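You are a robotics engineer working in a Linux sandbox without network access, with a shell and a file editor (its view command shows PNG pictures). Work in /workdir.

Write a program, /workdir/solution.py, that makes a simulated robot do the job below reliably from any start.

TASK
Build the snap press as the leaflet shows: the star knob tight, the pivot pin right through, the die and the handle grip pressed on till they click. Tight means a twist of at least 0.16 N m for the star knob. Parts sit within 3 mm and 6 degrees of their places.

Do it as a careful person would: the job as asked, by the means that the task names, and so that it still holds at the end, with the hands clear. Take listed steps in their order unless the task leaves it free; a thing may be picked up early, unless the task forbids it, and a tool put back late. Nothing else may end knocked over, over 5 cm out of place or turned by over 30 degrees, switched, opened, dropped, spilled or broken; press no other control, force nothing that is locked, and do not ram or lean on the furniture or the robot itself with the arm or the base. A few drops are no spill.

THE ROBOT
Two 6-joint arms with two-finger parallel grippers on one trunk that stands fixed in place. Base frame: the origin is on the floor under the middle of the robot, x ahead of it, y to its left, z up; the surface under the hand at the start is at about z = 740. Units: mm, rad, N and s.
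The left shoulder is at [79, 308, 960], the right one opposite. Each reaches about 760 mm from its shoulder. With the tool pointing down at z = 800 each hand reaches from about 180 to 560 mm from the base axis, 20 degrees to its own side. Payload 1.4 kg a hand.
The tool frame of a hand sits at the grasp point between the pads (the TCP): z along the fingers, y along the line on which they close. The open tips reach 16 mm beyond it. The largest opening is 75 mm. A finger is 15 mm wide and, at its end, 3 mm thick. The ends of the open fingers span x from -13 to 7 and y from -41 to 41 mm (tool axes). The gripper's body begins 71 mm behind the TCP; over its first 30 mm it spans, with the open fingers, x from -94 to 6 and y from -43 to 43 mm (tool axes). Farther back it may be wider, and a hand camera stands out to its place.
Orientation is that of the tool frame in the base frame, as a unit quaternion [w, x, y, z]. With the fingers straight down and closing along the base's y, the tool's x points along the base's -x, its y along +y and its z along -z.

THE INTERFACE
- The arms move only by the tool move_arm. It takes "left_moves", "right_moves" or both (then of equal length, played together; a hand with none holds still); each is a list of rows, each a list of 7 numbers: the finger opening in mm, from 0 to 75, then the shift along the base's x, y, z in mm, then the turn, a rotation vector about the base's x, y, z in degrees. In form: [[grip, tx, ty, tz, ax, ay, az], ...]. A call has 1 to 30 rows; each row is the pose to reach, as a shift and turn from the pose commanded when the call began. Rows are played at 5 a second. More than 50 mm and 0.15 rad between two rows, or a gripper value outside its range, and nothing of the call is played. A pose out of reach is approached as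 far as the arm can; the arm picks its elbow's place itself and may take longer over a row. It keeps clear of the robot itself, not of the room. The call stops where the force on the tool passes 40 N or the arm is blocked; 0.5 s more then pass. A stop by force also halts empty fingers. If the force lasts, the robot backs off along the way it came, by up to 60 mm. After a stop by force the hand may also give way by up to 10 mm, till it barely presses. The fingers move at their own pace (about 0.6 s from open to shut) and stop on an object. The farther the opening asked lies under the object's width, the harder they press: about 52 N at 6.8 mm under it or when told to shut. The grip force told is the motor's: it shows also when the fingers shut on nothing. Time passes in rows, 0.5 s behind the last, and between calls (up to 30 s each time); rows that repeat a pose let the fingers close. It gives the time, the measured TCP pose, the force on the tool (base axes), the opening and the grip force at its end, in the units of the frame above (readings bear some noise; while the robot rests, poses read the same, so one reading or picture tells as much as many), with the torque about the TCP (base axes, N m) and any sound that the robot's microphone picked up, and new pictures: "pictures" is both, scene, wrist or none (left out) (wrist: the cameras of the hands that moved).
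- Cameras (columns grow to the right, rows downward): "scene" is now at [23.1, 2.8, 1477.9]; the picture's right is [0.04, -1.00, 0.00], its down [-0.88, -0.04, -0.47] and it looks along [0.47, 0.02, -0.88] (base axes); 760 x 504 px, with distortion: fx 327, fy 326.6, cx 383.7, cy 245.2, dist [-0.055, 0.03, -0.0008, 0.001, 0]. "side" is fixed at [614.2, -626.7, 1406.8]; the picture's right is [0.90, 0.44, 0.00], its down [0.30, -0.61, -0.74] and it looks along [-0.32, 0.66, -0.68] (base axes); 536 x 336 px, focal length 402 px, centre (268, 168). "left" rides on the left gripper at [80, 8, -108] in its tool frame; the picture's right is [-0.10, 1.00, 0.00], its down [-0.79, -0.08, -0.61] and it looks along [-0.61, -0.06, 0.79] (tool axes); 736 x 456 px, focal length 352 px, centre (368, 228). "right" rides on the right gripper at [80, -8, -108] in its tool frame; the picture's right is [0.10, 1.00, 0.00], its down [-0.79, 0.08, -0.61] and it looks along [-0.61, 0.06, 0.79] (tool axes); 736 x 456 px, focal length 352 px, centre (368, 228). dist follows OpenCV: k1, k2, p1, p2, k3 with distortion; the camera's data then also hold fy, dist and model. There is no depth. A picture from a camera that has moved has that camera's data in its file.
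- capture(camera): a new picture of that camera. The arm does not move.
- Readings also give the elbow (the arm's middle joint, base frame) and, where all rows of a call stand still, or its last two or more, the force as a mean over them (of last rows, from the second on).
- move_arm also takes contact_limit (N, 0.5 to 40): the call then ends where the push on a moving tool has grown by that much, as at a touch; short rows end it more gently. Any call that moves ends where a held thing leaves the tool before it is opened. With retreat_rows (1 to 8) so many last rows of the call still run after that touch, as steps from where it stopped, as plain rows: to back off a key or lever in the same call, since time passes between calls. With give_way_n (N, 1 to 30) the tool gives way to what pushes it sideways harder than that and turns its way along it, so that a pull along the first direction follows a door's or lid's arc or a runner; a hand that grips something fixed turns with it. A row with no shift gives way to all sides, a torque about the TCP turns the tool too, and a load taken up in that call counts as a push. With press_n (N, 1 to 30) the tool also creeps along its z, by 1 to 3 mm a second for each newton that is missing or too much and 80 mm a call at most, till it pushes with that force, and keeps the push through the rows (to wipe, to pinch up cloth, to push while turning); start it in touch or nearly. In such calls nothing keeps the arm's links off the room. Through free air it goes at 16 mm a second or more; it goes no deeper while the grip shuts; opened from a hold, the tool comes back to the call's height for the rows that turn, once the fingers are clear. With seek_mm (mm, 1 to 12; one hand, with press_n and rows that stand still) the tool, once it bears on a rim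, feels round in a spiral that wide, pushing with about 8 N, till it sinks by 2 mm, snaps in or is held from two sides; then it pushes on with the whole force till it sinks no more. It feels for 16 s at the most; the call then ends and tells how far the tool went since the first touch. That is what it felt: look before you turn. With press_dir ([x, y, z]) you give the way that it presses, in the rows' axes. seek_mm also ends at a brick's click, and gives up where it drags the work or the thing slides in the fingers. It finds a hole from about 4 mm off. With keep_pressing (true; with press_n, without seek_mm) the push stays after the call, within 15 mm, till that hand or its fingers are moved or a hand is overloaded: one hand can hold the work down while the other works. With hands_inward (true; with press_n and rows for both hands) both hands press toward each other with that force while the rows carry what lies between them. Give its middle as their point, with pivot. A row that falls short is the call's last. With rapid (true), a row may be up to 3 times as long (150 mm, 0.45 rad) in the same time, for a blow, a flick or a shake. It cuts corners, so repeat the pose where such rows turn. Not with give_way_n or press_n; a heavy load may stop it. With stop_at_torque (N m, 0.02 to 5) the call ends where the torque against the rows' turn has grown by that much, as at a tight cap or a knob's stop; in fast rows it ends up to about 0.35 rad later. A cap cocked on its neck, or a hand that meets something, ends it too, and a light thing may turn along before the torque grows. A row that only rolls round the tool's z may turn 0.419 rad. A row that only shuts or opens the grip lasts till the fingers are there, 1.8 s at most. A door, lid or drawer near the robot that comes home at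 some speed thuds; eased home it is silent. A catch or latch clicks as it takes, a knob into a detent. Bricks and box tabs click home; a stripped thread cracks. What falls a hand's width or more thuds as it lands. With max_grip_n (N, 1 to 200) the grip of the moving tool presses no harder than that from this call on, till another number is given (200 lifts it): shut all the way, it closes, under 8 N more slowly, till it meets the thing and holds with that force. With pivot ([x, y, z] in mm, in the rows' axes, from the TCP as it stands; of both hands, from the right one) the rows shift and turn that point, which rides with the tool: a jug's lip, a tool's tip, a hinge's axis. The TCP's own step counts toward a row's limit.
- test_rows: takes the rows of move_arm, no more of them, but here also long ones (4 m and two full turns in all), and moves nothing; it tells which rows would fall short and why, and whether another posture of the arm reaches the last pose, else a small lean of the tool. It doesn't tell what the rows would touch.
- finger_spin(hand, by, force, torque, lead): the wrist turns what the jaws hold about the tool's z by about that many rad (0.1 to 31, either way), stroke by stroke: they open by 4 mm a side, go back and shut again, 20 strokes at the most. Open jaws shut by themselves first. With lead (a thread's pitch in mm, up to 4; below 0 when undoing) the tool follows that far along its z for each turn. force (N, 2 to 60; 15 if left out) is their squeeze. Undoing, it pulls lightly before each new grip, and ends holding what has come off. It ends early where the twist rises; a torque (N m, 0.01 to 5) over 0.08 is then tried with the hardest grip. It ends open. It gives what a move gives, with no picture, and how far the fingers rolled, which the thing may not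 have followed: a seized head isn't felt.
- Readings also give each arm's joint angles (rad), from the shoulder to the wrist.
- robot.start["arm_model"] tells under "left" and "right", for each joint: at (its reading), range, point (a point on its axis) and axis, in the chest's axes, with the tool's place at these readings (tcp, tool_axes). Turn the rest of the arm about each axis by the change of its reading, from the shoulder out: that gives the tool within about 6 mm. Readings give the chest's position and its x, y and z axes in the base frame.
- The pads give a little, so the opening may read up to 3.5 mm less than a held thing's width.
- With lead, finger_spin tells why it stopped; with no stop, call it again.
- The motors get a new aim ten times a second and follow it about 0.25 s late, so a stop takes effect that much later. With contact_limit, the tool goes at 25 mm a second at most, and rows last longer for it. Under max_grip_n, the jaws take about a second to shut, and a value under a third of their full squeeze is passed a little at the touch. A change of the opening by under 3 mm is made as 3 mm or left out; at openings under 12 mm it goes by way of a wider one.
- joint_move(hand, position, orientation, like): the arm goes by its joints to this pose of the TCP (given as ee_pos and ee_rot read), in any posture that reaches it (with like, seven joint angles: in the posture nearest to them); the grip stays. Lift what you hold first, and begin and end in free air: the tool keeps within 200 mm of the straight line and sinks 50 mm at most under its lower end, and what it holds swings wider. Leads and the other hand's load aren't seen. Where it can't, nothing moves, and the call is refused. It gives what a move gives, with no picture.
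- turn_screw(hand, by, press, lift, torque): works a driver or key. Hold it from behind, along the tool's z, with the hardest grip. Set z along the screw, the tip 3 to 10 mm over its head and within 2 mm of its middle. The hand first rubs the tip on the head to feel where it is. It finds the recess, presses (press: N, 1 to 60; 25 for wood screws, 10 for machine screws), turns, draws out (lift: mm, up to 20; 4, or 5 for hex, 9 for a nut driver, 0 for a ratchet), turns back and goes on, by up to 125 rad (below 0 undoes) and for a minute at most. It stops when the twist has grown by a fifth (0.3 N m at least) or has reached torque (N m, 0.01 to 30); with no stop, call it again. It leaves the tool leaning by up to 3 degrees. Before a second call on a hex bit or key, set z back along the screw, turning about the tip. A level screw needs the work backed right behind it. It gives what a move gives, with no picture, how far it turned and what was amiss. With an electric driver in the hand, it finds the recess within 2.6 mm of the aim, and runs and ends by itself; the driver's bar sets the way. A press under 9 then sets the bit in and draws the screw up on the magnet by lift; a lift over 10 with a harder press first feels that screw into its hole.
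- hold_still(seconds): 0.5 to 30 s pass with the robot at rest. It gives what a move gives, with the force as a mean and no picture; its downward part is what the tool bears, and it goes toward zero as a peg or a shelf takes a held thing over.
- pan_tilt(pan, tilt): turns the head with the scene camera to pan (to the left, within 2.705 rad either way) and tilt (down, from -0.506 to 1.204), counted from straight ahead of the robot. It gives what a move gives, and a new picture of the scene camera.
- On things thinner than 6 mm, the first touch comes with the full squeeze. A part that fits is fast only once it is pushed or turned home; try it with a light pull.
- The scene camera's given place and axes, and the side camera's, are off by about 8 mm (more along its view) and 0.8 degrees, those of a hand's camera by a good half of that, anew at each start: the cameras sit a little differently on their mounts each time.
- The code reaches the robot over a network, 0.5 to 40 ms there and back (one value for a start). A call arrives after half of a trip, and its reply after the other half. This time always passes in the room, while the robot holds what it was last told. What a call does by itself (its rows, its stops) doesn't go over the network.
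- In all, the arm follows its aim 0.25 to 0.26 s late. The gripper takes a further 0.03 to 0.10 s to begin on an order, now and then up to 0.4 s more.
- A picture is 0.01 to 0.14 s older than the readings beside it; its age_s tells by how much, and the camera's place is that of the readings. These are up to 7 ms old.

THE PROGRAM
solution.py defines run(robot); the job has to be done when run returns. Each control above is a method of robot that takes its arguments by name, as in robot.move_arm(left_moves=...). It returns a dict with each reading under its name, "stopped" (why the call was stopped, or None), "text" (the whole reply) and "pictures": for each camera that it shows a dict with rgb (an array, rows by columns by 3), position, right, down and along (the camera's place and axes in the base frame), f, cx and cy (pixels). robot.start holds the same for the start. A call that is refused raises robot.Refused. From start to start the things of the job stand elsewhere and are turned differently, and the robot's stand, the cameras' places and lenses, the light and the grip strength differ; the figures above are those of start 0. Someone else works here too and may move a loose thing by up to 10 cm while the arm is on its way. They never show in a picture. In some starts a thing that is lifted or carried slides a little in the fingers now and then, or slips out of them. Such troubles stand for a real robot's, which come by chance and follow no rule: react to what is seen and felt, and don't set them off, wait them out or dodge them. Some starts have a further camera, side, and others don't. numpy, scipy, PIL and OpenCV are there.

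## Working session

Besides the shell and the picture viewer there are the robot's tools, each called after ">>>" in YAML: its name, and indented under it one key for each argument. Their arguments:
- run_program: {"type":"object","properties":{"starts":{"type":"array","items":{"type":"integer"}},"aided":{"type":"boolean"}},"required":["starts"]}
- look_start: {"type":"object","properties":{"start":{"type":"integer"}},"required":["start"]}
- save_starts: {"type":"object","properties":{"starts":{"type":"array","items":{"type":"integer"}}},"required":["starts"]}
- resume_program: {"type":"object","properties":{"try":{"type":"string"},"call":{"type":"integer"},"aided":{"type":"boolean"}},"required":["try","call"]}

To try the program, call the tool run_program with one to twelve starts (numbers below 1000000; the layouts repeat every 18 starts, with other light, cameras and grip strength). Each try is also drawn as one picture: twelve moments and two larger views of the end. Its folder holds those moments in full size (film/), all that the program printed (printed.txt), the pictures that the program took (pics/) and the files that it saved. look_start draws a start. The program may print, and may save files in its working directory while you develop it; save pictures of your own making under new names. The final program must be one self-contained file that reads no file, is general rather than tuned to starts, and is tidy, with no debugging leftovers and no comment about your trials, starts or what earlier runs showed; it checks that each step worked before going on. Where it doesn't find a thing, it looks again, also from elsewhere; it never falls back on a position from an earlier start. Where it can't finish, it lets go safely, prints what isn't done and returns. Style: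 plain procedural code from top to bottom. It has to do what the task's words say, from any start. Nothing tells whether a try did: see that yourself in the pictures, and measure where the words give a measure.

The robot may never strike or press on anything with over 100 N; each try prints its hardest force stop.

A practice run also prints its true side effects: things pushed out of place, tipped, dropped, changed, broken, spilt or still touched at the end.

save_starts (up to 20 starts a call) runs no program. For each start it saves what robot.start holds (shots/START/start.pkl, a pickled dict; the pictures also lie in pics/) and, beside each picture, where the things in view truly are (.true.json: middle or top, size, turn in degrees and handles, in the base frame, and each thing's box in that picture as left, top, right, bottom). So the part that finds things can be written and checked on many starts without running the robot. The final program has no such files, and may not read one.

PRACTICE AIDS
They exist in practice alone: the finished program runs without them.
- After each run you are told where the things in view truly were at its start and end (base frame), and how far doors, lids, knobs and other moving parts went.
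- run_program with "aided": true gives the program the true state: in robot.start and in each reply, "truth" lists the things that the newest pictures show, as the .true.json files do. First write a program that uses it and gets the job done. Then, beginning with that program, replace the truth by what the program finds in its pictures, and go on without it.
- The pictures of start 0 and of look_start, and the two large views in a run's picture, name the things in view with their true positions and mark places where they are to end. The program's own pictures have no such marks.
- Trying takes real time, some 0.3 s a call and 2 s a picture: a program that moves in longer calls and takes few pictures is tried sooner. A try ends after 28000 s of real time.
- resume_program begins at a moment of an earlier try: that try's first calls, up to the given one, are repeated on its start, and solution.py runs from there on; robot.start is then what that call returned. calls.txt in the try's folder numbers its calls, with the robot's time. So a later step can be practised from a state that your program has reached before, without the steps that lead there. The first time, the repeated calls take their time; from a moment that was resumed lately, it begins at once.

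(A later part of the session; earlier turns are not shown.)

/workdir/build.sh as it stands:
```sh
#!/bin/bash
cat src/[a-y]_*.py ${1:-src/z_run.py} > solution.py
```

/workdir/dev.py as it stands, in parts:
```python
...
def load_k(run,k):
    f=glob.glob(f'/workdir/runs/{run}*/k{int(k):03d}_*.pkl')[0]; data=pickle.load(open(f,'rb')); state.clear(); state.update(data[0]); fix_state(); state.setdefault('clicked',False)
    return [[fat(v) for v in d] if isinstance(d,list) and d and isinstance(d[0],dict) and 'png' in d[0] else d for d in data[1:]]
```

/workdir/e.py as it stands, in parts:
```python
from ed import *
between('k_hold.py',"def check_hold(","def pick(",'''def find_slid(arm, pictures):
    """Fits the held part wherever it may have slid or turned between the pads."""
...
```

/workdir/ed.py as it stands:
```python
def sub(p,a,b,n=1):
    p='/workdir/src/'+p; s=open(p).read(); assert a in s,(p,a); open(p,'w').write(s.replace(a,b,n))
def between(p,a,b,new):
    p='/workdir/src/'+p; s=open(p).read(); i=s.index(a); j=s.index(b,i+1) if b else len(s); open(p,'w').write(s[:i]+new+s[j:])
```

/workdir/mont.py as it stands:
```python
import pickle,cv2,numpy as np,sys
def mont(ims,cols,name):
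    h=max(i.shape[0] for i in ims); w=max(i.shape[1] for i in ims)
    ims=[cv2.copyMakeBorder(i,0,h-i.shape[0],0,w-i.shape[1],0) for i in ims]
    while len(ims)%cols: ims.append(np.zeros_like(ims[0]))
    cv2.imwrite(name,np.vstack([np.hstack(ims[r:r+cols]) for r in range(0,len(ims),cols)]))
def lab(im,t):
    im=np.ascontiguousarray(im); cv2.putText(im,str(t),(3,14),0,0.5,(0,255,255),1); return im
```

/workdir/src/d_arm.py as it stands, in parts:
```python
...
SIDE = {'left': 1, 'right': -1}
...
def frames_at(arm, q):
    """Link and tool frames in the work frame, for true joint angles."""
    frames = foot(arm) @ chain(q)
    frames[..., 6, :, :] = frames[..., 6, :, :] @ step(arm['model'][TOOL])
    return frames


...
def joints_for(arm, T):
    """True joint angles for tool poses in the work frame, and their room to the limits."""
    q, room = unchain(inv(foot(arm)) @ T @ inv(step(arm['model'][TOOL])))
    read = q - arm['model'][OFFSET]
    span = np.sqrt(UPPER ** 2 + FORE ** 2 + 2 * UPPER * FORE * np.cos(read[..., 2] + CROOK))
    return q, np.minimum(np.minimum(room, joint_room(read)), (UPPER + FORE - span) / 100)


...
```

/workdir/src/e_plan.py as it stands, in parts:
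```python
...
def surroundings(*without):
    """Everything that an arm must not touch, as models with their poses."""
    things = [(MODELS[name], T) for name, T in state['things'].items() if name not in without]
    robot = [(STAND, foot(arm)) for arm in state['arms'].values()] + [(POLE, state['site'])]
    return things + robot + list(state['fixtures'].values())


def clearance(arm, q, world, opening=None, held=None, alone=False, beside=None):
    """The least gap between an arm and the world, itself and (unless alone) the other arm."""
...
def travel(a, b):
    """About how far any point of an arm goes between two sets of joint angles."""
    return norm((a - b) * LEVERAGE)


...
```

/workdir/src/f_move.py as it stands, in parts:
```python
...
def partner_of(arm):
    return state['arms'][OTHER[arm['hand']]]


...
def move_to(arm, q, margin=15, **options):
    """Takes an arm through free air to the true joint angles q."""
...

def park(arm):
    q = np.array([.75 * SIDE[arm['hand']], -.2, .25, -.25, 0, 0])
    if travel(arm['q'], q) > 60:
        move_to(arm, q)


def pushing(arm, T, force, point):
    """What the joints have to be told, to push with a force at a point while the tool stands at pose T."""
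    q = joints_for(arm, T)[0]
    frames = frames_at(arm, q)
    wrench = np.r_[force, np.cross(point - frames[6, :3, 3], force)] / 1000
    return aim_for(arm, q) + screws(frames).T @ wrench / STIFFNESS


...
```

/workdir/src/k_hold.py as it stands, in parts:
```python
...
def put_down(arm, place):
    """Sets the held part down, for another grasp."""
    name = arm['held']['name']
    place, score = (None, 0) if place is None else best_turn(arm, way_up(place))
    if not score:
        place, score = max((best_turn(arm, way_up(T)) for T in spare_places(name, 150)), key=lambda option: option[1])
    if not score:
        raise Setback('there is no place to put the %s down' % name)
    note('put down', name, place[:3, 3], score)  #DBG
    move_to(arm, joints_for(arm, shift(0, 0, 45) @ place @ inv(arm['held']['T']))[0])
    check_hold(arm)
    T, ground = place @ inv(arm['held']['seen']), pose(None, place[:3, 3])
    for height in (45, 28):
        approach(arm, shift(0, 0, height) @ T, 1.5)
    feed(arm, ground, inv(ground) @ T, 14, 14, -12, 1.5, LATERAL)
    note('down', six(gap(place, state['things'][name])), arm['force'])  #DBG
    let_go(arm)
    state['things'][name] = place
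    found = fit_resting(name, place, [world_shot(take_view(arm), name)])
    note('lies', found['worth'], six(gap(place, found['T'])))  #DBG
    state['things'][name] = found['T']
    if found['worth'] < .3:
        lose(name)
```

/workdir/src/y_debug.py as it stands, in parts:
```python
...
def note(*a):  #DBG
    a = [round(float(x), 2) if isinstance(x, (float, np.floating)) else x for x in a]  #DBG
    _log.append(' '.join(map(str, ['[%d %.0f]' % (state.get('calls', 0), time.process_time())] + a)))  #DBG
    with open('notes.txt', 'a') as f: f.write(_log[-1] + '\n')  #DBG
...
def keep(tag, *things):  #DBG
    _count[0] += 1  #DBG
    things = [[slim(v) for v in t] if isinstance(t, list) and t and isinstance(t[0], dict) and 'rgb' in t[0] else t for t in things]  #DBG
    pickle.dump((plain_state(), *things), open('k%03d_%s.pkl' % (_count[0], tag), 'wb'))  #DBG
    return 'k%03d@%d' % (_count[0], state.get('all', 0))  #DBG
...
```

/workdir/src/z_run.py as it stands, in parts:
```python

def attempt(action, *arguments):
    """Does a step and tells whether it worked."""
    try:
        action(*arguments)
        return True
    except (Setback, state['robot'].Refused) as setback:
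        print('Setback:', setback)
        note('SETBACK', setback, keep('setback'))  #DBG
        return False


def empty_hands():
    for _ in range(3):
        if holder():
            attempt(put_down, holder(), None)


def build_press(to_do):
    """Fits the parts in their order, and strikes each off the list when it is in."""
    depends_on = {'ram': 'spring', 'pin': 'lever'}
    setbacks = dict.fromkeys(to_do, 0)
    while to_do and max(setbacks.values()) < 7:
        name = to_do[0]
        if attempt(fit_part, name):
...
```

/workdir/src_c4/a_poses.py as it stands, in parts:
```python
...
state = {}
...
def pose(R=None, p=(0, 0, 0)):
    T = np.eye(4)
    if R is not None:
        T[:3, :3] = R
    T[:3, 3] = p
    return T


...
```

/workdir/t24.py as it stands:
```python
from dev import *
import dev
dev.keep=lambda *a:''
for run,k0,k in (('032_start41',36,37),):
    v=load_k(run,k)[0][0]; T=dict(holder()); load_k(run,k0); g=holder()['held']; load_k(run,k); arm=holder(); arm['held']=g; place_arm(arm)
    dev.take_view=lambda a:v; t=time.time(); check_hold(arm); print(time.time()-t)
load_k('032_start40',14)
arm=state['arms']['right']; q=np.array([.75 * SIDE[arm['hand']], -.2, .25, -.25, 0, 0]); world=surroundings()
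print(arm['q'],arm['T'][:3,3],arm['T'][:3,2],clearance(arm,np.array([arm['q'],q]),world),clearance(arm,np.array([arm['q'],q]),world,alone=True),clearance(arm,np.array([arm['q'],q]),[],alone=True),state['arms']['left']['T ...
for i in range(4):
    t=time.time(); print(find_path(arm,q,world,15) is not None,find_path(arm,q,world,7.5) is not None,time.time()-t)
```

```bash
cd /workdir && cat src/h_find.py src/i_parts.py
```

```text
# ------------------------------------------------------------------ finding things

CELLS = np.array(grid(np.arange(-270, 300, 30), np.arange(-480, 481, 30), [0., 70.])).T


def edge_maps(view):
    """For eight directions: how clear an edge across that direction lies at or beside each pixel."""
    if 'edges' not in view:
        image = cv2.GaussianBlur(view['image'], (0, 0), .7)
        slopes = [cv2.Sobel(image, -1, *d, scale=.22) for d in ((1, 0), (0, 1))]
        x, y = [s * math.sqrt(3) + s.mean(2, keepdims=True) * (1 - math.sqrt(3)) for s in slopes]
        level = (12 + .12 * cv2.dilate(image.mean(2), np.ones((5, 5), np.uint8))) ** 2
        straight, slanted = np.mean(x * x - y * y, 2) / level, np.mean(2 * x * y, 2) / level
        strength, maps = np.hypot(straight, slanted), []
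        for a in np.arange(8) * np.pi / 4:
            lined_up = ramp((straight * math.cos(a) + slanted * math.sin(a)) / (strength + 1e-6), .3, .85)
            maps.append(cv2.dilate(lined_up * strength / (strength + .25), np.ones((3, 3), np.uint8)))
        view['edges'] = (np.array(maps) * 255).astype(np.uint8)
    return view['edges']


def paint_map(view, paint):
    if paint not in view:
        image = cv2.GaussianBlur(view['image'], (0, 0), .8)
        score = paint_score(image, paint)
        if paint in ('black', 'hole'):
            score = score * ramp(image.mean(2) / np.median(image.mean(2)), 1, .55)
        view[paint] = (score * 255).astype(np.uint8)
    return view[paint]


def match(model, T, shots, offsets):
    """How well a model's outline suits the pictures at pose T shifted by each of the offsets."""
    total, count = np.zeros(len(offsets)), 0
    for picture in shots:
        view, here = picture['view'], picture['look'] @ T
        points = outline(view, model, here, picture['others'], 4)
        middle, size = apply(here, model['middle']), np.array(view['rgb'].shape[1::-1])
        moved = np.round(project(view, middle + offsets @ picture['look'][:3, :3].T) - project(view, middle)).astype(int)

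        def sample(image, uv, layer=0):
            uv = np.round(uv).astype(int)
            index = (layer * size[1] + uv[:, 1]) * size[0] + uv[:, 0]
            return image.take(index + (moved[:, 1:] * size[0] + moved[:, :1]), mode='clip') * np.float32(1 / 255)
        for paint in np.unique(points['paint']):
            keep = (points['paint'] == paint) & ~points['faint']
            uv, normal, name = points['uv'][keep], points['normal'][keep], PAINTS[paint]
            layer = np.round(np.arctan2(normal[:, 1], normal[:, 0]) * 8 / np.pi).astype(int) % 8
            gate = sample(paint_map(view, name), uv - 2.5 * normal)
            if name in ('green', 'red', 'brass', 'black', 'board', 'paper'):
                gate = gate * (1 - .8 * sample(paint_map(view, name), uv + 3 * normal))
            total += np.sum(sample(edge_maps(view), uv, layer) * gate, 1)
            count += len(uv)
    return total / (count + 6)


def square(reach, spacing):
    return np.array(grid(*[np.arange(-reach, reach + .1, spacing)] * 2, [0])).T


def peaks(score, apart, most):
    """Rows and columns of a map's highest local maxima, the highest first."""
    rows, columns = np.nonzero((score >= cv2.dilate(score, np.ones((apart, apart), np.uint8))) & (score > .02))
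    return [(rows[k], columns[k]) for k in np.argsort(-score[rows, columns])[:most]]


def scene_view(pan, tilt):
    """An undistorted picture of the scene camera."""
    reply = state['robot'].pan_tilt(pan=pan, tilt=tilt)
    picture = reply['pictures']['scene']
    f, cx, cy = picture['f'], picture['cx'], picture['cy']
    lens = np.array([[f, 0, cx - .5], [0, picture.get('fy', f), cy - .5], [0, 0, 1]])
    ideal = np.array([[f, 0, cx - .5], [0, f, cy - .5], [0, 0, 1]])
    rgb = cv2.undistort(picture['rgb'], lens, np.array(picture.get('dist', np.zeros(5)), float), None, ideal)
    axes = Rotation.from_matrix(np.array([picture['right'], picture['down'], picture['along']]).T).as_matrix()
    return new_view(rgb, f, (cx, cy), camera=state['site'] @ pose(axes, picture['position']), arms=arms_as_balls(*SIDE))


def locate_press(view):
    """The press's pose in a scene view, or None."""
    picture, model, guesses = shot(view, view['camera'], RIGID), MODELS['press'], []
    green = cv2.GaussianBlur(paint_map(view, 'green').astype(np.float32) / 255, (0, 0), 9)
    offsets = square(72, 4)
    for row, column in peaks(green, 31, 5):
        ray = view['camera'][:3, :3] @ np.r_[((column, row) - view['centre']) / view['f'], 1]
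        spot = (view['camera'][:3, 3] - ray * (view['camera'][2, 3] - 15) / ray[2]) * [1, 1, 0]
        for yaw in range(0, 360, 6):
            score = match(model, pose(None, spot) @ rz(yaw), [picture], offsets)
            guesses.append((score.max(), pose(None, spot + offsets[score.argmax()]) @ rz(yaw)))
    guesses.sort(key=lambda guess: -guess[0])
    tries = [fit(model, T, spread((20, 20, 15), (1, 1, 5)), [picture], WIDE) for _, T in guesses[:12]]
    found = max(tries, key=merit, default=None)
    note('press', np.array([g[0] for g in guesses[:5]]), np.array([t['score'] for t in tries]), found['count'])  #DBG
    return found['T'] if found and found['score'] > .4 else None


def find_press():
    """Looks for the press with the scene camera and ties the work frame to it."""
    for pan, tilt in ((.05, 1.02), (.4, .95), (-.35, .95), (0, .75), (0, 1.2)):
        view = scene_view(pan, tilt)
        T = locate_press(view)
        if T is not None:
            level = pose(None, T[:3, 3]) @ spin(2, math.atan2(T[1, 0], T[0, 0]))
            state['site'] = inv(level) @ state['site']
            for arm in state['arms'].values():
                place_arm(arm)
            view.update(camera=inv(T) @ view['camera'], arms=arms_as_balls(*SIDE))
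            state['things']['press'] = np.eye(4)
            return view
    raise Setback('the press was not found')


def facing(azimuth, lean, bank=0):
    """Tool orientations: fingers down, leaning forward and to the side, turned to an azimuth."""
    return rz(azimuth) @ ry(-np.asarray(lean)) @ rx(bank) @ DOWN


def bearing(arm, point):
    towards = np.asarray(point) - foot(arm)[:3, 3]
    return np.degrees(np.arctan2(towards[..., 1], towards[..., 0]))


def viewing_poses(arm, points, orientations, distances, aside=0.):
    """Tool poses that show each point at its distance in the clear upper part of the picture."""
    T = orientations.copy()
    sight = unit(np.c_[np.broadcast_to(aside, len(T)), np.full(len(T), -.3), np.ones(len(T))])
    seen = apply(arm['mount'], sight * np.reshape(distances, (-1, 1)))
    T[:, :3, 3] = points - (T[:, :3, :3] @ seen[..., None])[..., 0]
    return T


def clear_of_fingers(arm, X):
    """Whether points in the camera's frame show in the picture and not behind the open fingers."""
    uv = X[..., :2] / np.maximum(X[..., 2:], 1e-3)
    between = (np.abs(uv[..., 0]) < .17) & (uv[..., 1] < .3)
    return (X[..., 2] > 60) & (np.abs(uv[..., 0]) < .98) & (uv[..., 1] > -.6) & ((uv[..., 1] < -.12) | between)


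def plan_survey(arm, need, count):
    """Chooses views that together show the cells of the table, and the press for calibrating."""
    n = 1500
    points = CELLS[rng.choice(len(CELLS), n, p=need / need.sum())]
    points[:n // 4] = rng.normal(0, 40, (n // 4, 3))
    turned = facing(bearing(arm, points) + rng.uniform(-70, 70, n), rng.uniform(-20, 40, n), rng.uniform(-20, 20, n))
    T = viewing_poses(arm, points, turned, rng.uniform(280, 460, n))
    q, room = joints_for(arm, T)
    q, T = q[room > .12], T[room > .12]
    free = clearance(arm, q, surroundings()) > 35
    q, looks = q[free], inv(T[free] @ arm['mount'])

    def worth(points):
        X = placed(looks, points)
        return clear_of_fingers(arm, X) * ramp(norm(X), 620, 330)
    shows, press = worth(CELLS), worth(MODELS['press']['skin']).mean(1)
    chosen, novel = [int(np.argmax(press + .1 * shows.mean(1)))], np.ones(len(q))
    while len(chosen) < count:
        need *= 1 - .6 * shows[chosen[-1]]
        novel *= ramp(norm(q - q[chosen[-1]]), 0, 1.1)
        gain = shows @ need
        chosen.append(int(np.argmax((gain / gain.max() + .5 * press) * novel ** .5)))
    route = chosen[:1]
    while len(route) < count:
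        route.append(min(set(chosen) - set(route), key=lambda k: travel(q[k], q[route[-1]])))
    return T[free][route]


def sweep(arm, need, count):
    """Takes a hand's camera over the table, and gives its views."""
    views = []
    set_opening(arm, 75)
    for T in plan_survey(arm, need * ramp(CELLS[:, 1] * SIDE[arm['hand']], -200, 0), count):
        try:
            move_to(arm, joints_for(arm, T)[0], margin=30)
            views.append(learn_from(take_view(arm)))
        except Setback as setback:
            print(setback)
    park(arm)
    return views


def survey():
    """Takes both hand cameras over the table. Calibrates the arms and gives the views."""
    need, views = 1 / (1 + off_board(CELLS) / 100), []
    for hand, arm in state['arms'].items():
        mine = sweep(arm, need, 13)
        find_mount(arm, mine)
        calibrate(arm)
        for _ in range(2):
            arm['sightings'] = [view for view in mine if sight_press(view)]
            calibrate(arm)
        note('misfit', np.array([v['misfit'] for v in arm['sightings']]))  #DBG
        if len(arm['sightings']) < 4:
            raise Setback('the %s arm could not be calibrated' % hand)
        views += mine
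    return views


def set_up(robot):
    state.update(robot=robot, arms={}, things={}, fixtures={}, last_seen={}, clicked=False, site=shift(0, 0, TABLE_Z - 740))
    state['fixtures']['table'] = block(-2000, 2000, -2000, 2000, -60, TABLE_Z), np.eye(4)
    for hand, side in SIDE.items():
        state['arms'][hand] = dict(hand=hand, foot=shift(60, 300 * side, 960), model=USUAL.copy(), doubt=np.diag(DOUBT ** 2),
                                   mount=nominal_mount(hand), sightings=[], way=np.zeros(6), held=None, load=NO_LOAD, opening=75.)
    take_readings(robot.start)
    for arm in state['arms'].values():
        arm['aim'] = arm['read']


# ------------------------------------------------------------------ finding the parts

def cover(view, items, grow=0):
    """The pixels that models cover; their poses are given in the camera's frame."""
    mask = np.zeros(view['rgb'].shape[:2], np.uint8)
    for model, T in items:
        for solid_ in model['solids']:
            X = apply(T, solid_['V'])
            front, back = X[X[:, 2] > 20], X[X[:, 2] <= 20]
            if len(front):
                t = (20 - back[:, None, 2:]) / (front[:, 2:] - back[:, None, 2:])
                X = np.vstack([front, (back[:, None] * (1 - t) + front * t).reshape(-1, 3)])
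                cv2.fillConvexPoly(mask, cv2.convexHull((project(view, X) * 4).astype(np.int32)), 1, shift=2)
    return cv2.dilate(mask, np.ones((2 * grow + 1,) * 2, np.uint8)) > 0


def other_arm_in(picture):
    """The pixels that the other arm covers."""
    view = picture['view']
    mask = np.zeros(view['rgb'].shape[:2], np.uint8)
    for centres, radii in view['arms']:
        X = apply(picture['look'], centres[0])
        for point, radius in zip(X[X[:, 2] > 50], radii[X[:, 2] > 50]):
            size = (radius + 4) * view['f'] * norm(point) / point[2] ** 2
            cv2.circle(mask, project(view, point).astype(int).tolist(), int(size), 1, -1)
    return mask > 0


def contrast_map(picture):
    """How each pixel differs from the board or table round it: at all, and in brightness."""
    view, look = picture['view'], picture['look']
    if 'contrast' not in view:
        image = cv2.GaussianBlur(view['image'], (0, 0), .8) + 8
        known = cover(view, picture['others'], 2)
        top, rim = [cover(view, [(block(*BOARD, z, 0), look)]) for z in (-.1, TABLE_Z)]
        grey, colour = np.full(known.shape, 9, np.float32), np.full(known.shape, 9, np.float32)
        for ground in (top, ~rim):
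            # Black and white squares in place of what is not ground leave the median as it is.
            checks = (np.indices(known[1::3, 1::3].shape).sum(0) % 2 * 255).astype(np.uint8)
            small = np.where((ground & ~known)[1::3, 1::3, None], np.minimum(image[1::3, 1::3], 255), checks[..., None])
            usual = cv2.resize(cv2.medianBlur(small.astype(np.uint8), 33), known.shape[::-1]).astype(np.float32)
            change = np.log(np.minimum(image, 255) / np.maximum(usual, 8))
            level = change.mean(2)
            tint = np.sqrt(np.mean((change - level[..., None]) ** 2, 2))
            near = cv2.dilate(ground.astype(np.uint8), np.ones((5, 5), np.uint8)).astype(bool) | (rim & ~top)
            better = near & (np.hypot(level, 5 * tint) < np.hypot(grey, 5 * colour))
            grey[better], colour[better] = level[better], tint[better]
        view['contrast'] = ramp(np.hypot(grey, 5 * colour), .15, .45), ramp(grey, .1, -.4)
    return view['contrast']


def cue_map(picture, paint):
    """How much each pixel looks like a part of this paint."""
    view = picture['view']
    if ('cue', paint) not in view:
        cue = paint_score(cv2.GaussianBlur(view['image'], (0, 0), .8), paint)
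        if paint not in ('green', 'red'):
            contrast, dark = contrast_map(picture)
            cue = cue * contrast * (.4 + .6 * dark if paint == 'black' else 1)
        view['cue', paint] = (cv2.morphologyEx(cue, cv2.MORPH_CLOSE, np.ones((5, 5), np.uint8)) * 255).astype(np.uint8)
    return view['cue', paint]


def cue_at(pictures, paint, points):
    """How much the pictures agree that there is something of this paint at each point."""
    total, weight = np.zeros(len(points)), np.full(len(points), .4)
    for picture in pictures:
        view = picture['view']
        if 'hidden' not in picture:
            picture['hidden'] = cover(view, picture['others'], 1) | other_arm_in(picture)
        X = apply(picture['look'], points)
        shown = np.nonzero(in_picture(view, X))[0]
        column, row = project(view, X[shown]).round().astype(int).T
        worth = ~picture['hidden'][row, column] * np.minimum(400 / X[shown, 2], 1) ** 2
        total[shown] += worth * cue_map(picture, paint)[row, column] / 255
        weight[shown] += worth
    return total / weight


def ground_under(points):
    on_board = np.all((points[..., :2] > BOARD[::2]) & (points[..., :2] < BOARD[1::2]), -1)
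    return np.where(on_board, 0., TABLE_Z)


def off_board(points):
    return norm(points[..., :2] - np.clip(points[..., :2], BOARD[::2], BOARD[1::2]))


def likely_spots(name, pictures, most):
    """Places on the table where the pictures show something with a part's paint."""
    x, y = np.arange(-280, 340, 4.), np.arange(-540, 541, 4.)
    cells, spots = np.array(grid(x, y, [0.])).T, []
    for height in (13, 84) if name == 'ram' else (13,):
        cells[:, 2] = ground_under(cells) + height
        cue = cue_at(pictures, PARTS[name]['paint'], cells) * (distance_to(surroundings(name), cells) > 4)
        cue = cv2.GaussianBlur(cue.reshape(len(x), len(y)) ** 2, (0, 0), 1.5)
        spots += [cells[row * len(y) + column] * [1, 1, 0] for row, column in peaks(cue, 11, most)]
    return spots


@functools.lru_cache(None)
def probes(name):
    """Points inside a part, and points just outside it."""
    V = MODELS[name]['V']
    points = np.random.default_rng(0).uniform(V.min(0) - 10, V.max(0) + 10, (6000, 3))
    away = distance_to([(MODELS[name], np.eye(4))], points)
    return points[away < -1][:60], points[(away > 5) & (away < 9)][:60]


def likely_poses(name, pictures, spot):
    """For each way in which a part can rest, the poses near a spot that best fill what shows there."""
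    model, (inside, outside) = MODELS[name], probes(name)
    radius = norm(model['V'] - model['middle']).max()
    reach, size = int(radius * .6 / 4) + 2, int(radius * 1.6 / 4) + 7
    across, heights = np.arange(-size, size + 1) * 4., np.arange(-16, 2 * radius + 12, 4.)
    voxels = np.array(grid(spot[0] + across, spot[1] + across, heights)).T
    volume = (cue_at(pictures, PARTS[name]['paint'], voxels) ** 2).astype(np.float32)
    strides = np.array([len(across) * len(heights), len(heights), 1])
    offsets = square(reach, 1).astype(int)
    leans = np.array([np.eye(4), rx(22), rx(-22), ry(22), ry(-22)])
    guesses = []
    for rest in PARTS[name]['rests']:
        yaws = [0] if PARTS[name]['round'] and abs(rest[2, 2]) > .99 else np.arange(0, 360, 10)
        T = (leans[:, None] @ rz(yaws) @ rest @ pose(None, -model['middle'])).reshape(-1, 4, 4)
        T[:, 2, 3] -= (model['V'] @ T[:, 2, :3].T + T[:, 2, 3]).min(0) - TABLE_Z / 2
        score = np.repeat([1, .93, .93, .93, .93], len(yaws))[:, None]
        filled = []
        for points in (inside, outside):
            cell = (placed(T, points) - [across[0], across[0], -16]) / 4
            filled.append(sum(volume[index[:, None] + offsets @ strides] for index in (cell.round().astype(int) @ strides).T))
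        score = score * (filled[0] - .6 * filled[1]) / len(inside)
        for rows in (len(yaws), len(T), len(T)):
            k, j = np.unravel_index(score[:rows].argmax(), score.shape)
            guesses.append((score[k, j], pose(None, spot + 4 * offsets[j]) @ T[k]))
            score[np.einsum('nij,ij->n', T[:, :3, :3], T[k, :3, :3]) > 2.9] = -1
    return guesses


def best_pictures(pictures, point, most):
    """The pictures that show a point best, from differing sides."""
    worth, sides = [], []
    for picture in pictures:
        X = apply(picture['look'], point + np.vstack([np.eye(3), -np.eye(3)]) * 12)
        X = X[in_picture(picture['view'], X)]
        eye = inv(picture['look'])[:3, 3]
        clear = np.ones(len(X), bool)
        for model, T in picture['others']:
            for solid_ in model['solids']:
                clear &= ray_entry(solid_, inv(T)[:3, 3], X @ T[:3, :3]) > .93
        worth.append(clear.sum() / norm(eye - point))
        sides.append(unit(eye - point))
    worth, chosen = np.array(worth), []
    while len(chosen) < most and worth.max(initial=0) > 0:
        k = worth.argmax()
        chosen.append(pictures[k])
        worth *= .5 + .5 * ramp(angle_between(sides, sides[k]), 0, 40)
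        worth[k] = 0
    return chosen


def upright_doubt(name, T, mm, degrees):
    """A covariance for a part's pose, from deviations of its middle along the work frame's axes."""
    carry = adjoint(inv(T) @ pose(None, middle_of(name, T)))
    return carry @ spread(mm, degrees) @ carry.T


def middle_of(name, T):
    return apply(T, MODELS[name]['middle'])


def heights_over_ground(name, T):
    """How far a part is above the board and above the table."""
    points = apply(T, np.vstack([MODELS[name]['V'], MODELS[name]['skin']]))
    ground = ground_under(points)
    return [(points[:, 2] - level)[ground == level].min(initial=np.inf) for level in (0, TABLE_Z)]


def rests_near(name, T):
    """Poses near T in which a part lies flat or leans on the board's edge, each with its doubt in degrees."""
    ups, middle = np.array([rest[2, :3] for rest in PARTS[name]['rests']]), middle_of(name, T)
    if PARTS[name]['round']:
        ups[:, :2] = unit(T[2, :2]) * norm(ups[:, :2])[:, None]
    up = ups[angle_between(T[2, :3], ups).argmin()]
    flat = about(middle, swing(T[:3, :3] @ up, UP)) @ T
    poses = [(flat, .4)]
    edge = np.abs(middle[[0, 0, 1, 1]] - BOARD).argmin()
    for angle in np.arange(1, 40):
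        leaning = about(middle, [ry(-angle), ry(angle), rx(angle), rx(-angle)][edge]) @ flat
        on_board, on_table = heights_over_ground(name, leaning)
        if on_table <= on_board:
            if on_board - on_table < 2:
                poses.append((leaning, 2.))
            break
    heights = [min(heights_over_ground(name, P)) for P, _ in poses]
    return [(shift(0, 0, -h) @ P, degrees) for (P, degrees), h in zip(poses, heights) if abs(h) < 6]


def fit_resting(name, T, pictures, rounds=NEAR):
    """Fits a part that lies about, making use of the ways in which it can rest."""
    def judged(found, likely):
        T = found['T']
        sunk = -distance_to(surroundings(name), apply(T, probes(name)[0])).min()
        likely *= ramp(min(heights_over_ground(name, T)), 25, 9) * ramp(sunk, 6, 2) * ramp(found['count'], 0, 80)
        likely *= .7 + .3 * ramp(off_board(middle_of(name, T)), 230, 130)
        return dict(found, worth=found['score'] * likely)
    free = fit(MODELS[name], T, upright_doubt(name, T, (8, 8, 4), (8, 8, 10)), pictures, rounds)
    fits = [judged(free, .6 if name == 'spring' else .85)]
    for T, degrees in rests_near(name, free['T']) + rests_near(name, T) * (name == 'spring'):
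        doubt = upright_doubt(name, T, (5, 5, .4 + degrees / 4), (degrees, degrees, 10))
        fits.append(judged(fit(MODELS[name], T, doubt, pictures, NEAR[1:]), 1))
    return max(fits, key=lambda found: found['worth'])


def search(name, views):
    """Finds a part in some views; gives the best fit, with its worth, or None."""
    model, pictures = MODELS[name], [world_shot(view, name) for view in views]
    if 'cradle' in PARTS[name]:
        T = PARTS[name]['cradle']
        found = fit(model, T, upright_doubt(name, T, (2, 2, .7), 1.5), best_pictures(pictures, middle_of(name, T), 8))
        note('  cradle', name, found['score'])  #DBG
        if found['score'] > .45:
            return dict(found, worth=found['score'] + .15)
    guesses, offsets = [], np.array(grid(*[np.arange(-14, 15, 2)] * 2, [-4.5, 0, 4.5])).T
    twin = about((0, 55, 0), rz(180)) if name == 'head' else about(model['middle'], rx(180))
    for spot in likely_spots(name, pictures, 8):
        poses = likely_poses(name, pictures, spot)
        best = max(poses, key=lambda guess: guess[0])
        chosen = best_pictures(pictures, middle_of(name, best[1]), 6)
        for filled, T in poses:
            for turned in [T, T @ twin] * bool(filled > .5 * best[0] > 0):
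                score = match(model, turned, chosen, offsets)
                guesses.append((score.max() * filled ** .5, pose(None, offsets[score.argmax()]) @ turned, chosen))
    guesses.sort(key=lambda guess: -guess[0])
    fits, tried = [], []
    for score, T, chosen in guesses:
        crowd = [P for P in tried if norm(middle_of(name, P) - middle_of(name, T)) < 30]
        known = any(angle_between(P[:3, 2], T[:3, 2]) < 5 and angle_between(P[:3, 0], T[:3, 0]) < 5 for P in crowd)
        if len(tried) < 12 and len(crowd) < 6 and not known and score > .55 * guesses[0][0]:
            tried.append(T)
            fits.append(fit_resting(name, T, chosen, WIDE[1:]))
    for f in fits: note('  try', name, middle_of(name, f['T']), f['score'], f['worth'], f['count'], angle_between(UP, f['T'][:3, 2]))  #DBG
    if not fits:
        return None
    T = max(fits, key=lambda found: found['worth'] * found['count'] ** .2)['T']
    return fit_resting(name, T, best_pictures(pictures, middle_of(name, T), 10))


def lose(name):
    state['last_seen'][name] = middle_of(name, state['things'].pop(name))


def find_again(name):
    """Looks for a part round the place where it was last seen, and then all over the table."""
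    state['fixtures']['unseen'] = block(-300, 2000, -2000, 2000, 0, 100), np.eye(4)
    for arm in state['arms'].values():
        park(arm)
    away, views, found = norm((CELLS - state['last_seen'].get(name, 0))[:, :2]), [], None
    for reach, count, enough in ((110, 5, .5), (220, 7, .42), (600, 10, .3)):
        need = 1 / (1 + (away / reach) ** 4)
        for hand, arm in state['arms'].items():
            if np.average(CELLS[:, 1], weights=need) * SIDE[hand] > -120:
                views += sweep(arm, need, count)
        found = search(name, views)
        note('again', name, keep('again', views), found and found['worth'], found and middle_of(name, found['T']))  #DBG
        if found and found['worth'] > enough:
            state['things'][name] = found['T']
            break
    del state['fixtures']['unseen']
    if name not in state['things']:
        raise Setback('the %s was not found' % name)


def find_leaflet(views):
    """Finds the leaflet that stands behind the board, so that the arms keep off it."""
    model, offsets = MODELS['leaflet'], square(60, 5)
    pictures, guesses = [world_shot(view, 'leaflet') for view in views], []
    for x, y, yaw in zip(*grid([170, 290], np.arange(-240, 241, 120), np.arange(-40, 41, 4))):
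        T = shift(x, y, TABLE_Z) @ rz(yaw) @ ry(30)
        score = match(model, T, pictures[:1], offsets)
        guesses.append((score.max(), pose(None, offsets[score.argmax()]) @ T))
    guesses.sort(key=lambda guess: -guess[0])
    tries = [fit(model, T, upright_doubt('leaflet', T, (15, 15, 1), (.2, .2, 4)), pictures, WIDE) for _, T in guesses[:5]]
    found = max(tries, key=merit)
    note('leaflet', np.array([g[0] for g in guesses[:5]]), np.array([t['score'] for t in tries]), found['T'][:3, 3], bearing_of(found['T']))  #DBG
    return found['T'] if found['score'] > .2 else None
def bearing_of(T): return np.degrees(np.arctan2(T[1, 0], T[0, 0]))  #DBG
```

```bash
cd /workdir && cat src/c_vision.py; python3 t24.py
```

```text
# ------------------------------------------------------------------ pictures

def paint_score(colours, paint):
    """How well colours suit a paint, from 0 to 1."""
    r, g, b = colours[..., 0], colours[..., 1], colours[..., 2]
    top = np.maximum(np.maximum(r, g), b) + 8
    if paint == 'green':
        return ramp((g - np.maximum(r, b * 1.04)) / top, .03, .13) * ramp((g - r) / top, .1, .25)
    if paint == 'red':
        return ramp((r - np.maximum(g, b)) / top, .3, .5) * ramp((g - b) / top, .2, .1)
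    if paint == 'brass':
        return ramp((np.minimum(g, r) - b) / top, .25, .42) * ramp((r - g) / top, -.1, 0)
    if paint == 'wood':
        return ramp((r - b) / top, .1, .2) * ramp((r - g) / top, .3, .2)
    if paint == 'board':
        return ramp((b - r) / top, -.12, 0) * ramp((g - b) / top, .2, .1)
    if paint in ('steel', 'coil', 'black', 'finger', 'paper'):
        return ramp((top - 8 - np.minimum(np.minimum(r, g), b)) / (top + 15), .42, .25)
    return np.ones_like(r)


def project(view, X):
    """Pixels of points given in the camera's frame."""
    return X[..., :2] / np.maximum(X[..., 2:], 1e-3) * view['f'] + view['centre']


def in_picture(view, X, border=4):
    uv = project(view, X)
    return (X[..., 2] > 25) & np.all((uv > border) & (uv < np.array(view['rgb'].shape[1::-1]) - 1 - border), -1)


def ray_entry(solid_, eye, rays):
    """At what multiple of their length rays enter a solid; infinite where they miss it."""
    entry = np.full(len(rays), np.inf)
    middle = solid_['middle'] - eye
    near = np.nonzero(middle @ middle - (rays @ middle) ** 2 / np.sum(rays * rays, 1) < solid_['radius'] ** 2)[0]
    if len(near):
        planes = solid_['planes']
        slope = rays[near] @ planes[:, :3].T + 1e-12
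        t = -(planes[:, :3] @ eye + planes[:, 3]) / slope
        first, last = np.where(slope < 0, t, -np.inf).max(1), np.where(slope > 0, t, np.inf).min(1)
        entry[near] = np.where((first < last) & (last > 0), first, np.inf)
    return entry


def outline(view, model, T, others=(), spacing=4.):
    """Points on the visible edges of a model at pose T in the camera's frame, with their normals."""
    V, ends, kind = model['V'], model['ends'], model['kind']
    facing = np.einsum('ekj,ej->ek', model['normals'], unit(inv(T)[:3, 3] - V[ends[:, 0]]))
    rim = (facing[:, 0] * facing[:, 1] < 0) & (kind != DRAWN)
    shown = rim | (kind == CREASE) & (facing.min(1) > .12) | (kind == DRAWN) & (facing[:, 0] > .2)
    shown = np.nonzero(shown & (model['paint'] != PAINTS.index('none')))[0]
    A, B = apply(T, V[ends[shown, 0]]), apply(T, V[ends[shown, 1]])
    length = norm(np.cross(B - A, unit(A + B))) * view['f'] / np.maximum((A[:, 2] + B[:, 2]) / 2, 60)
    run_up = np.cumsum(length)
    stations = np.arange(spacing / 2, length.sum(), spacing)
    k = np.minimum(np.searchsorted(run_up, stations), len(length) - 1)
    X = B[k] - (B - A)[k] * ((run_up[k] - stations) / length[k])[:, None]
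    inside = in_picture(view, X)
    edge, along, X = shown[k][inside], (B - A)[k][inside], X[inside]

    def flat(direction):
        return (direction - X * direction[:, 2:] / X[:, 2:])[:, :2]
    normal = unit(flat(along))[:, ::-1] * [1, -1]
    outward = np.where(kind[edge, None] == DRAWN, model['normals'][edge, 1], model['normals'][edge].sum(1))
    normal *= np.where(np.sum(normal * flat(outward @ T[:3, :3].T), 1) < 0, -1, 1)[:, None]

    # One ray just inside each edge tells if it is hidden, one just outside what lies behind it.
    n, aside = len(X), np.c_[normal, np.zeros(len(X))] * X[:, 2:] / view['f']
    rays = np.vstack([X - .3 * aside, X + 1.5 * aside])
    clear = 1 - .8 / norm(X) - .004 * (kind[edge] == DRAWN)
    seen, behind, depth = np.ones(n, bool), np.zeros(n, int), np.full(n, np.inf)
    for j, (other, place) in enumerate([(model, T)] + list(others)):
        eye, local = inv(place)[:3, 3], rays @ place[:3, :3]
        for number, solid_ in enumerate(other['solids']):
            entry = ray_entry(solid_, eye, local)
            if j == 0:
                entry[np.tile(model['owner'][edge] == number, 2)] = np.inf
            seen &= (entry[:n] > clear) & (entry[n:] > .96)
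            behind[entry[n:] < depth] = solid_['paint']
            depth = np.minimum(depth, entry[n:])
    paint = model['paint'][edge]
    faint = (kind[edge] != DRAWN) & (~rim[edge] | (behind == paint))
    seen &= ~(faint & rim[edge] & (depth < 1.012))
    points = dict(X=apply(inv(T), X), uv=project(view, X), normal=normal, paint=paint, faint=faint, edge=edge)
    return {key: value[seen] for key, value in points.items()}


def edge_gate(paint, inner, outer):
    """How well the colours on the two sides of an edge suit a thing of this paint."""
    within, beyond = paint_score(inner, paint), paint_score(outer, paint)
    darker = ramp((outer.mean(-1) - inner.mean(-1)) / (outer.mean(-1) + 10), -.05, .25)
    if paint in ('green', 'red', 'brass', 'board', 'wood', 'paper'):
        return within * (1 - .9 * beyond)
    if paint in ('black', 'finger'):
        return within * np.maximum(.3 + .7 * darker, 1 - beyond)
    return darker if paint == 'hole' else within


def find_edges(view, points, reach):
    """The best edges along each point's normal: their offsets in pixels, and their weights."""
    s, normal = np.arange(-reach - 4, reach + 4.01, .5), points['normal']
    colour = 0
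    for k in (-1, 0, 1):
        P = (points['uv'] + k * normal[:, ::-1] * [-1, 1])[:, None] + normal[:, None] * s[:, None]
        colour = colour + cv2.remap(view['image'], P.astype(np.float32), None, cv2.INTER_LINEAR,
                                    borderMode=cv2.BORDER_REPLICATE) / 3
    change = colour[:, 3:] - colour[:, :-3]
    grey = change.mean(2)
    slope = np.sqrt(grey ** 2 + 3 * np.mean((change - grey[..., None]) ** 2, 2))
    s, colour = (s[3:] + s[:-3]) / 2, (colour[:, 1:-2] + colour[:, 2:-1]) / 2
    before, peak, after = slope[:, 4:-6], slope[:, 5:-5], slope[:, 6:-4]
    offset = s[5:-5] + .25 * np.clip((after - before) / np.maximum(2 * peak - before - after, 1e-6), -1, 1)
    inner, outer = colour[:, :-10], colour[:, 10:]
    contrast = peak / (12 + .12 * np.maximum(inner.mean(2), outer.mean(2)))
    weight = contrast ** 2 / (contrast ** 2 + .25) * ((peak >= before) & (peak > after))
    weight *= ramp(peak / (cv2.dilate(slope, np.ones((1, 13), np.uint8))[:, 5:-5] + 1e-3), .1, .6)
    for paint in np.unique(points['paint']):
        i, name = points['paint'] == paint, PAINTS[paint]
        weight[i] *= np.where(points['faint'][i, None], .4 * paint_score(inner[i], name) * paint_score(outer[i], name),
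                              .03 + .97 * edge_gate(name, inner[i], outer[i]))
    best = np.argsort(-weight, 1)[:, :5]
    return np.take_along_axis(offset, best, 1), np.take_along_axis(weight, best, 1)


def pull(view, points, edges, T, blur):
    """How the edges found pull on a model at pose T: normal equations for a step, and their support."""
    X, (offset, weight) = apply(T, points['X']), edges
    moved = np.sum((project(view, X) - points['uv']) * points['normal'], 1)
    near = weight * np.exp(-.5 * ((offset - moved[:, None]) / blur) ** 2)
    total = near.sum(1)
    miss = (near * offset).sum(1) / np.maximum(total, 1e-9) - moved
    trust = total / (total + .25) / (blur ** 2 + 1)
    by_shift = np.c_[points['normal'], -np.sum(points['normal'] * X[:, :2], 1) / X[:, 2]] * view['f'] / X[:, 2:]
    by_shift = by_shift @ T[:3, :3]
    J = np.c_[by_shift, np.cross(points['X'], by_shift)]
    return J.T @ (J * trust[:, None]), J.T @ (trust * miss), near.max(1)[~points['faint']]


WIDE = ((20, (10, 7, 5)), (10, (4, 3, 2)), (5, (2, 1.2, 1)))
NEAR = ((8, (4, 3, 2)), (5, (2, 1.2, 1)))
FINE = ((4, (1.5, 1)),)


def shot(view, camera, slack, others=()):
    """A picture for fitting: its camera's pose, that pose's covariance, and what else stands in it."""
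    return dict(view=view, look=inv(camera), slack=slack, others=[(m, inv(camera) @ T) for m, T in others])


def fit(model, T, doubt, shots, rounds=NEAR, prior=None):
    """Lays a model onto the edges in several pictures, from pose T.

    The pose is known beforehand as prior, with covariance doubt. Gives the pose, its covariance,
    the share of its outline that lies on edges, and what each picture says by itself.
    """
    prior, known = T if prior is None else prior, np.linalg.inv(doubt)
    each = [dict(shot=s, T=s['look'] @ T, H=np.zeros((6, 6)), g=np.zeros(6), support=np.zeros(0)) for s in shots]
    H = known
    for reach, blurs in rounds:
        live = []
        for e in each:
            e['points'] = outline(e['shot']['view'], model, e['T'], e['shot']['others'])
            if len(e['points']['X']) >= 6:
                e['edges'] = find_edges(e['shot']['view'], e['points'], reach)
                live.append(e)
        for blur in np.repeat(blurs, 3):
            H, g = known, -known @ gap(prior, T)
            for e in live:
                e['H'], e['g'], e['support'] = pull(e['shot']['view'], e['points'], e['edges'], e['T'], blur)
                e['g'] = e['g'] + e['H'] @ gap(e['shot']['look'] @ T, e['T'])
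                carry = adjoint(inv(e['T']))
                e['slack'] = carry @ e['shot']['slack'] @ carry.T
                e['share'] = np.linalg.inv(np.eye(6) + e['H'] @ e['slack'])
                H, g = H + e['share'] @ e['H'], g + e['share'] @ e['g']
            move = np.linalg.solve(H, g)
            T = T @ step(move)
            for e in live:
                e['g'] = e['g'] - e['H'] @ move
                e['T'] = e['shot']['look'] @ T @ step(e['slack'] @ e['share'] @ e['g'])
    support = np.concatenate([e['support'] for e in each] + [np.zeros(0)])
    return dict(T=T, doubt=np.linalg.inv(H), score=support.sum() / (len(support) + 4), count=len(support), each=each)
slid? 0.1 0.65 [ 7.4  0.1 12.3  0.   0.8  0.3]
hold knob  w 30.4 score 0.65 106 [ 0. -0.  0. -0. -0.  0.] F [-1.8  0.7 -0.7]
0.6090409755706787
[ 1.11  0.84  0.09 -1.5  -0.63  0.12] [-100.75   84.67   34.  ] [ 0.74  0.12 -0.66] [26.2 40. ] [26.2 40. ] [40. 40.] [-2.12 42.19 84.55]
False False 2.452678918838501
False False 2.481153964996338
False False 2.4771831035614014
False False 2.5875697135925293
```

```bash
cd /workdir && cat > t25.py <<'E'
from dev import *
load_k('032_start40',14)
arm=state['arms']['right']; q=np.array([.75 * SIDE[arm['hand']], -.2, .25, -.25, 0, 0]); world=surroundings()
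print(state['arms']['left']['q'], frames_at(state['arms']['left'],state['arms']['left']['q'])[:,:3,3]); print(frames_at(arm,arm['q'])[:,:3,3])
for j in range(6):
    for s in (-1,1):
        Q=arm['q']+np.outer(np.linspace(0,.6,7),np.eye(6)[j]*s); print(j,s,clearance(arm,Q,world).round(0))
T=arm['T']
for d in ([0,0,1],[0,-1,0],[-1,0,0],-T[:3,2]):
    Q,room=joints_for(arm,np.array([pose(None,np.array(d)*k)@T for k in range(0,181,30)])); print(d,clearance(arm,Q,world).round(0),room)
E
python3 t25.py
```

```text
[-0.65  0.98 -0.58 -0.39  0.02 -1.71] [[-424.29  301.56  211.52]
 [-408.4   289.42  211.76]
 [-236.76  155.67  361.25]
 [ -38.19    4.68  323.86]
 [ -37.7     5.62  249.87]
 [ -37.7     5.62  249.87]
 [  -2.12   42.19   84.55]]
[[-414.91 -302.43  208.31]
 [-405.91 -284.57  208.47]
 [-321.76 -109.12  386.88]
 [-230.34   64.61  228.5 ]
 [-210.81  100.37  166.72]
 [-210.81  100.37  166.72]
 [-100.75   84.67   34.  ]]
0 -1 [ 26.  -4. -36. -49. -75. -60. -49.]
0 1 [ 26.  23.  -7. -28. -57. -58. -58.]
1 -1 [ 26.  10. -33. -62. -70. -71. -69.]
1 1 [ 26. -20. -33. -42. -51. -65. -37.]
2 -1 [ 26.  23.   3. -20. -41. -56. -63.]
2 1 [ 26.   0. -21. -28. -30. -34. -37.]
3 -1 [26. 22. 21. 25. 18. 12.  3.]
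3 1 [26. 19. 15. 12. 11.  4.  4.]
4 -1 [ 26.  31.  26.  19.  10.  -1. -14.]
4 1 [26. 18. 11.  5.  0. -2. -4.]
5 -1 [26. 24. 22. 20. 19. 18. 17.]
5 1 [26. 29. 32. 32. 31. 31. 30.]
[0, 0, 1] [ 26.  24.  -0. -26. -48. -59. -64.] [0.87 0.87 0.88 0.88 0.88 0.88 0.78]
[0, -1, 0] [ 26.  25.   9.  -7. -15.  -1.  19.] [0.87 0.89 0.91 0.94 0.83 0.71 0.61]
[-1, 0, 0] [ 26.  26.  12. -14. -21. -38. -53.] [0.87 0.84 0.81 0.78 0.75 0.73 0.71]
[-0.74 -0.12  0.66] [ 26.  20.  -4. -25. -38. -39. -28.] [0.87 0.85 0.83 0.81 0.79 0.77 0.75]
```

```bash
cd /workdir && python3 - <<'E'
from ed import *
between('f_move.py','def park(arm):','def pushing(','''def attempt(action, *arguments):
    """Does a step and tells whether it worked."""
    try:
        action(*arguments)
        return True
    except (Setback, state['robot'].Refused) as setback:
        print('Setback:', setback)
        note('SETBACK', setback, keep('setback'))  #DBG
        return False


def park(arm):
    """Takes an arm out of the way; if the other arm hems it in, that one goes first."""
    def withdraw(which):
        q = np.array([.75 * SIDE[which['hand']], -.2, .25, -.25, 0, 0])
        if travel(which['q'], q) > 60:
            move_to(which, q)
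    if not attempt(withdraw, arm):
        withdraw(partner_of(arm))
        withdraw(arm)


''')
between('z_run.py','def attempt(','def empty_hands','')
sub('k_hold.py',"""    note('put down', name, place[:3, 3], score)  #DBG
""","""    note('put down', name, place[:3, 3], score)  #DBG
    park(partner_of(arm))
""")
E
./build.sh
```

```text
(no output)
```

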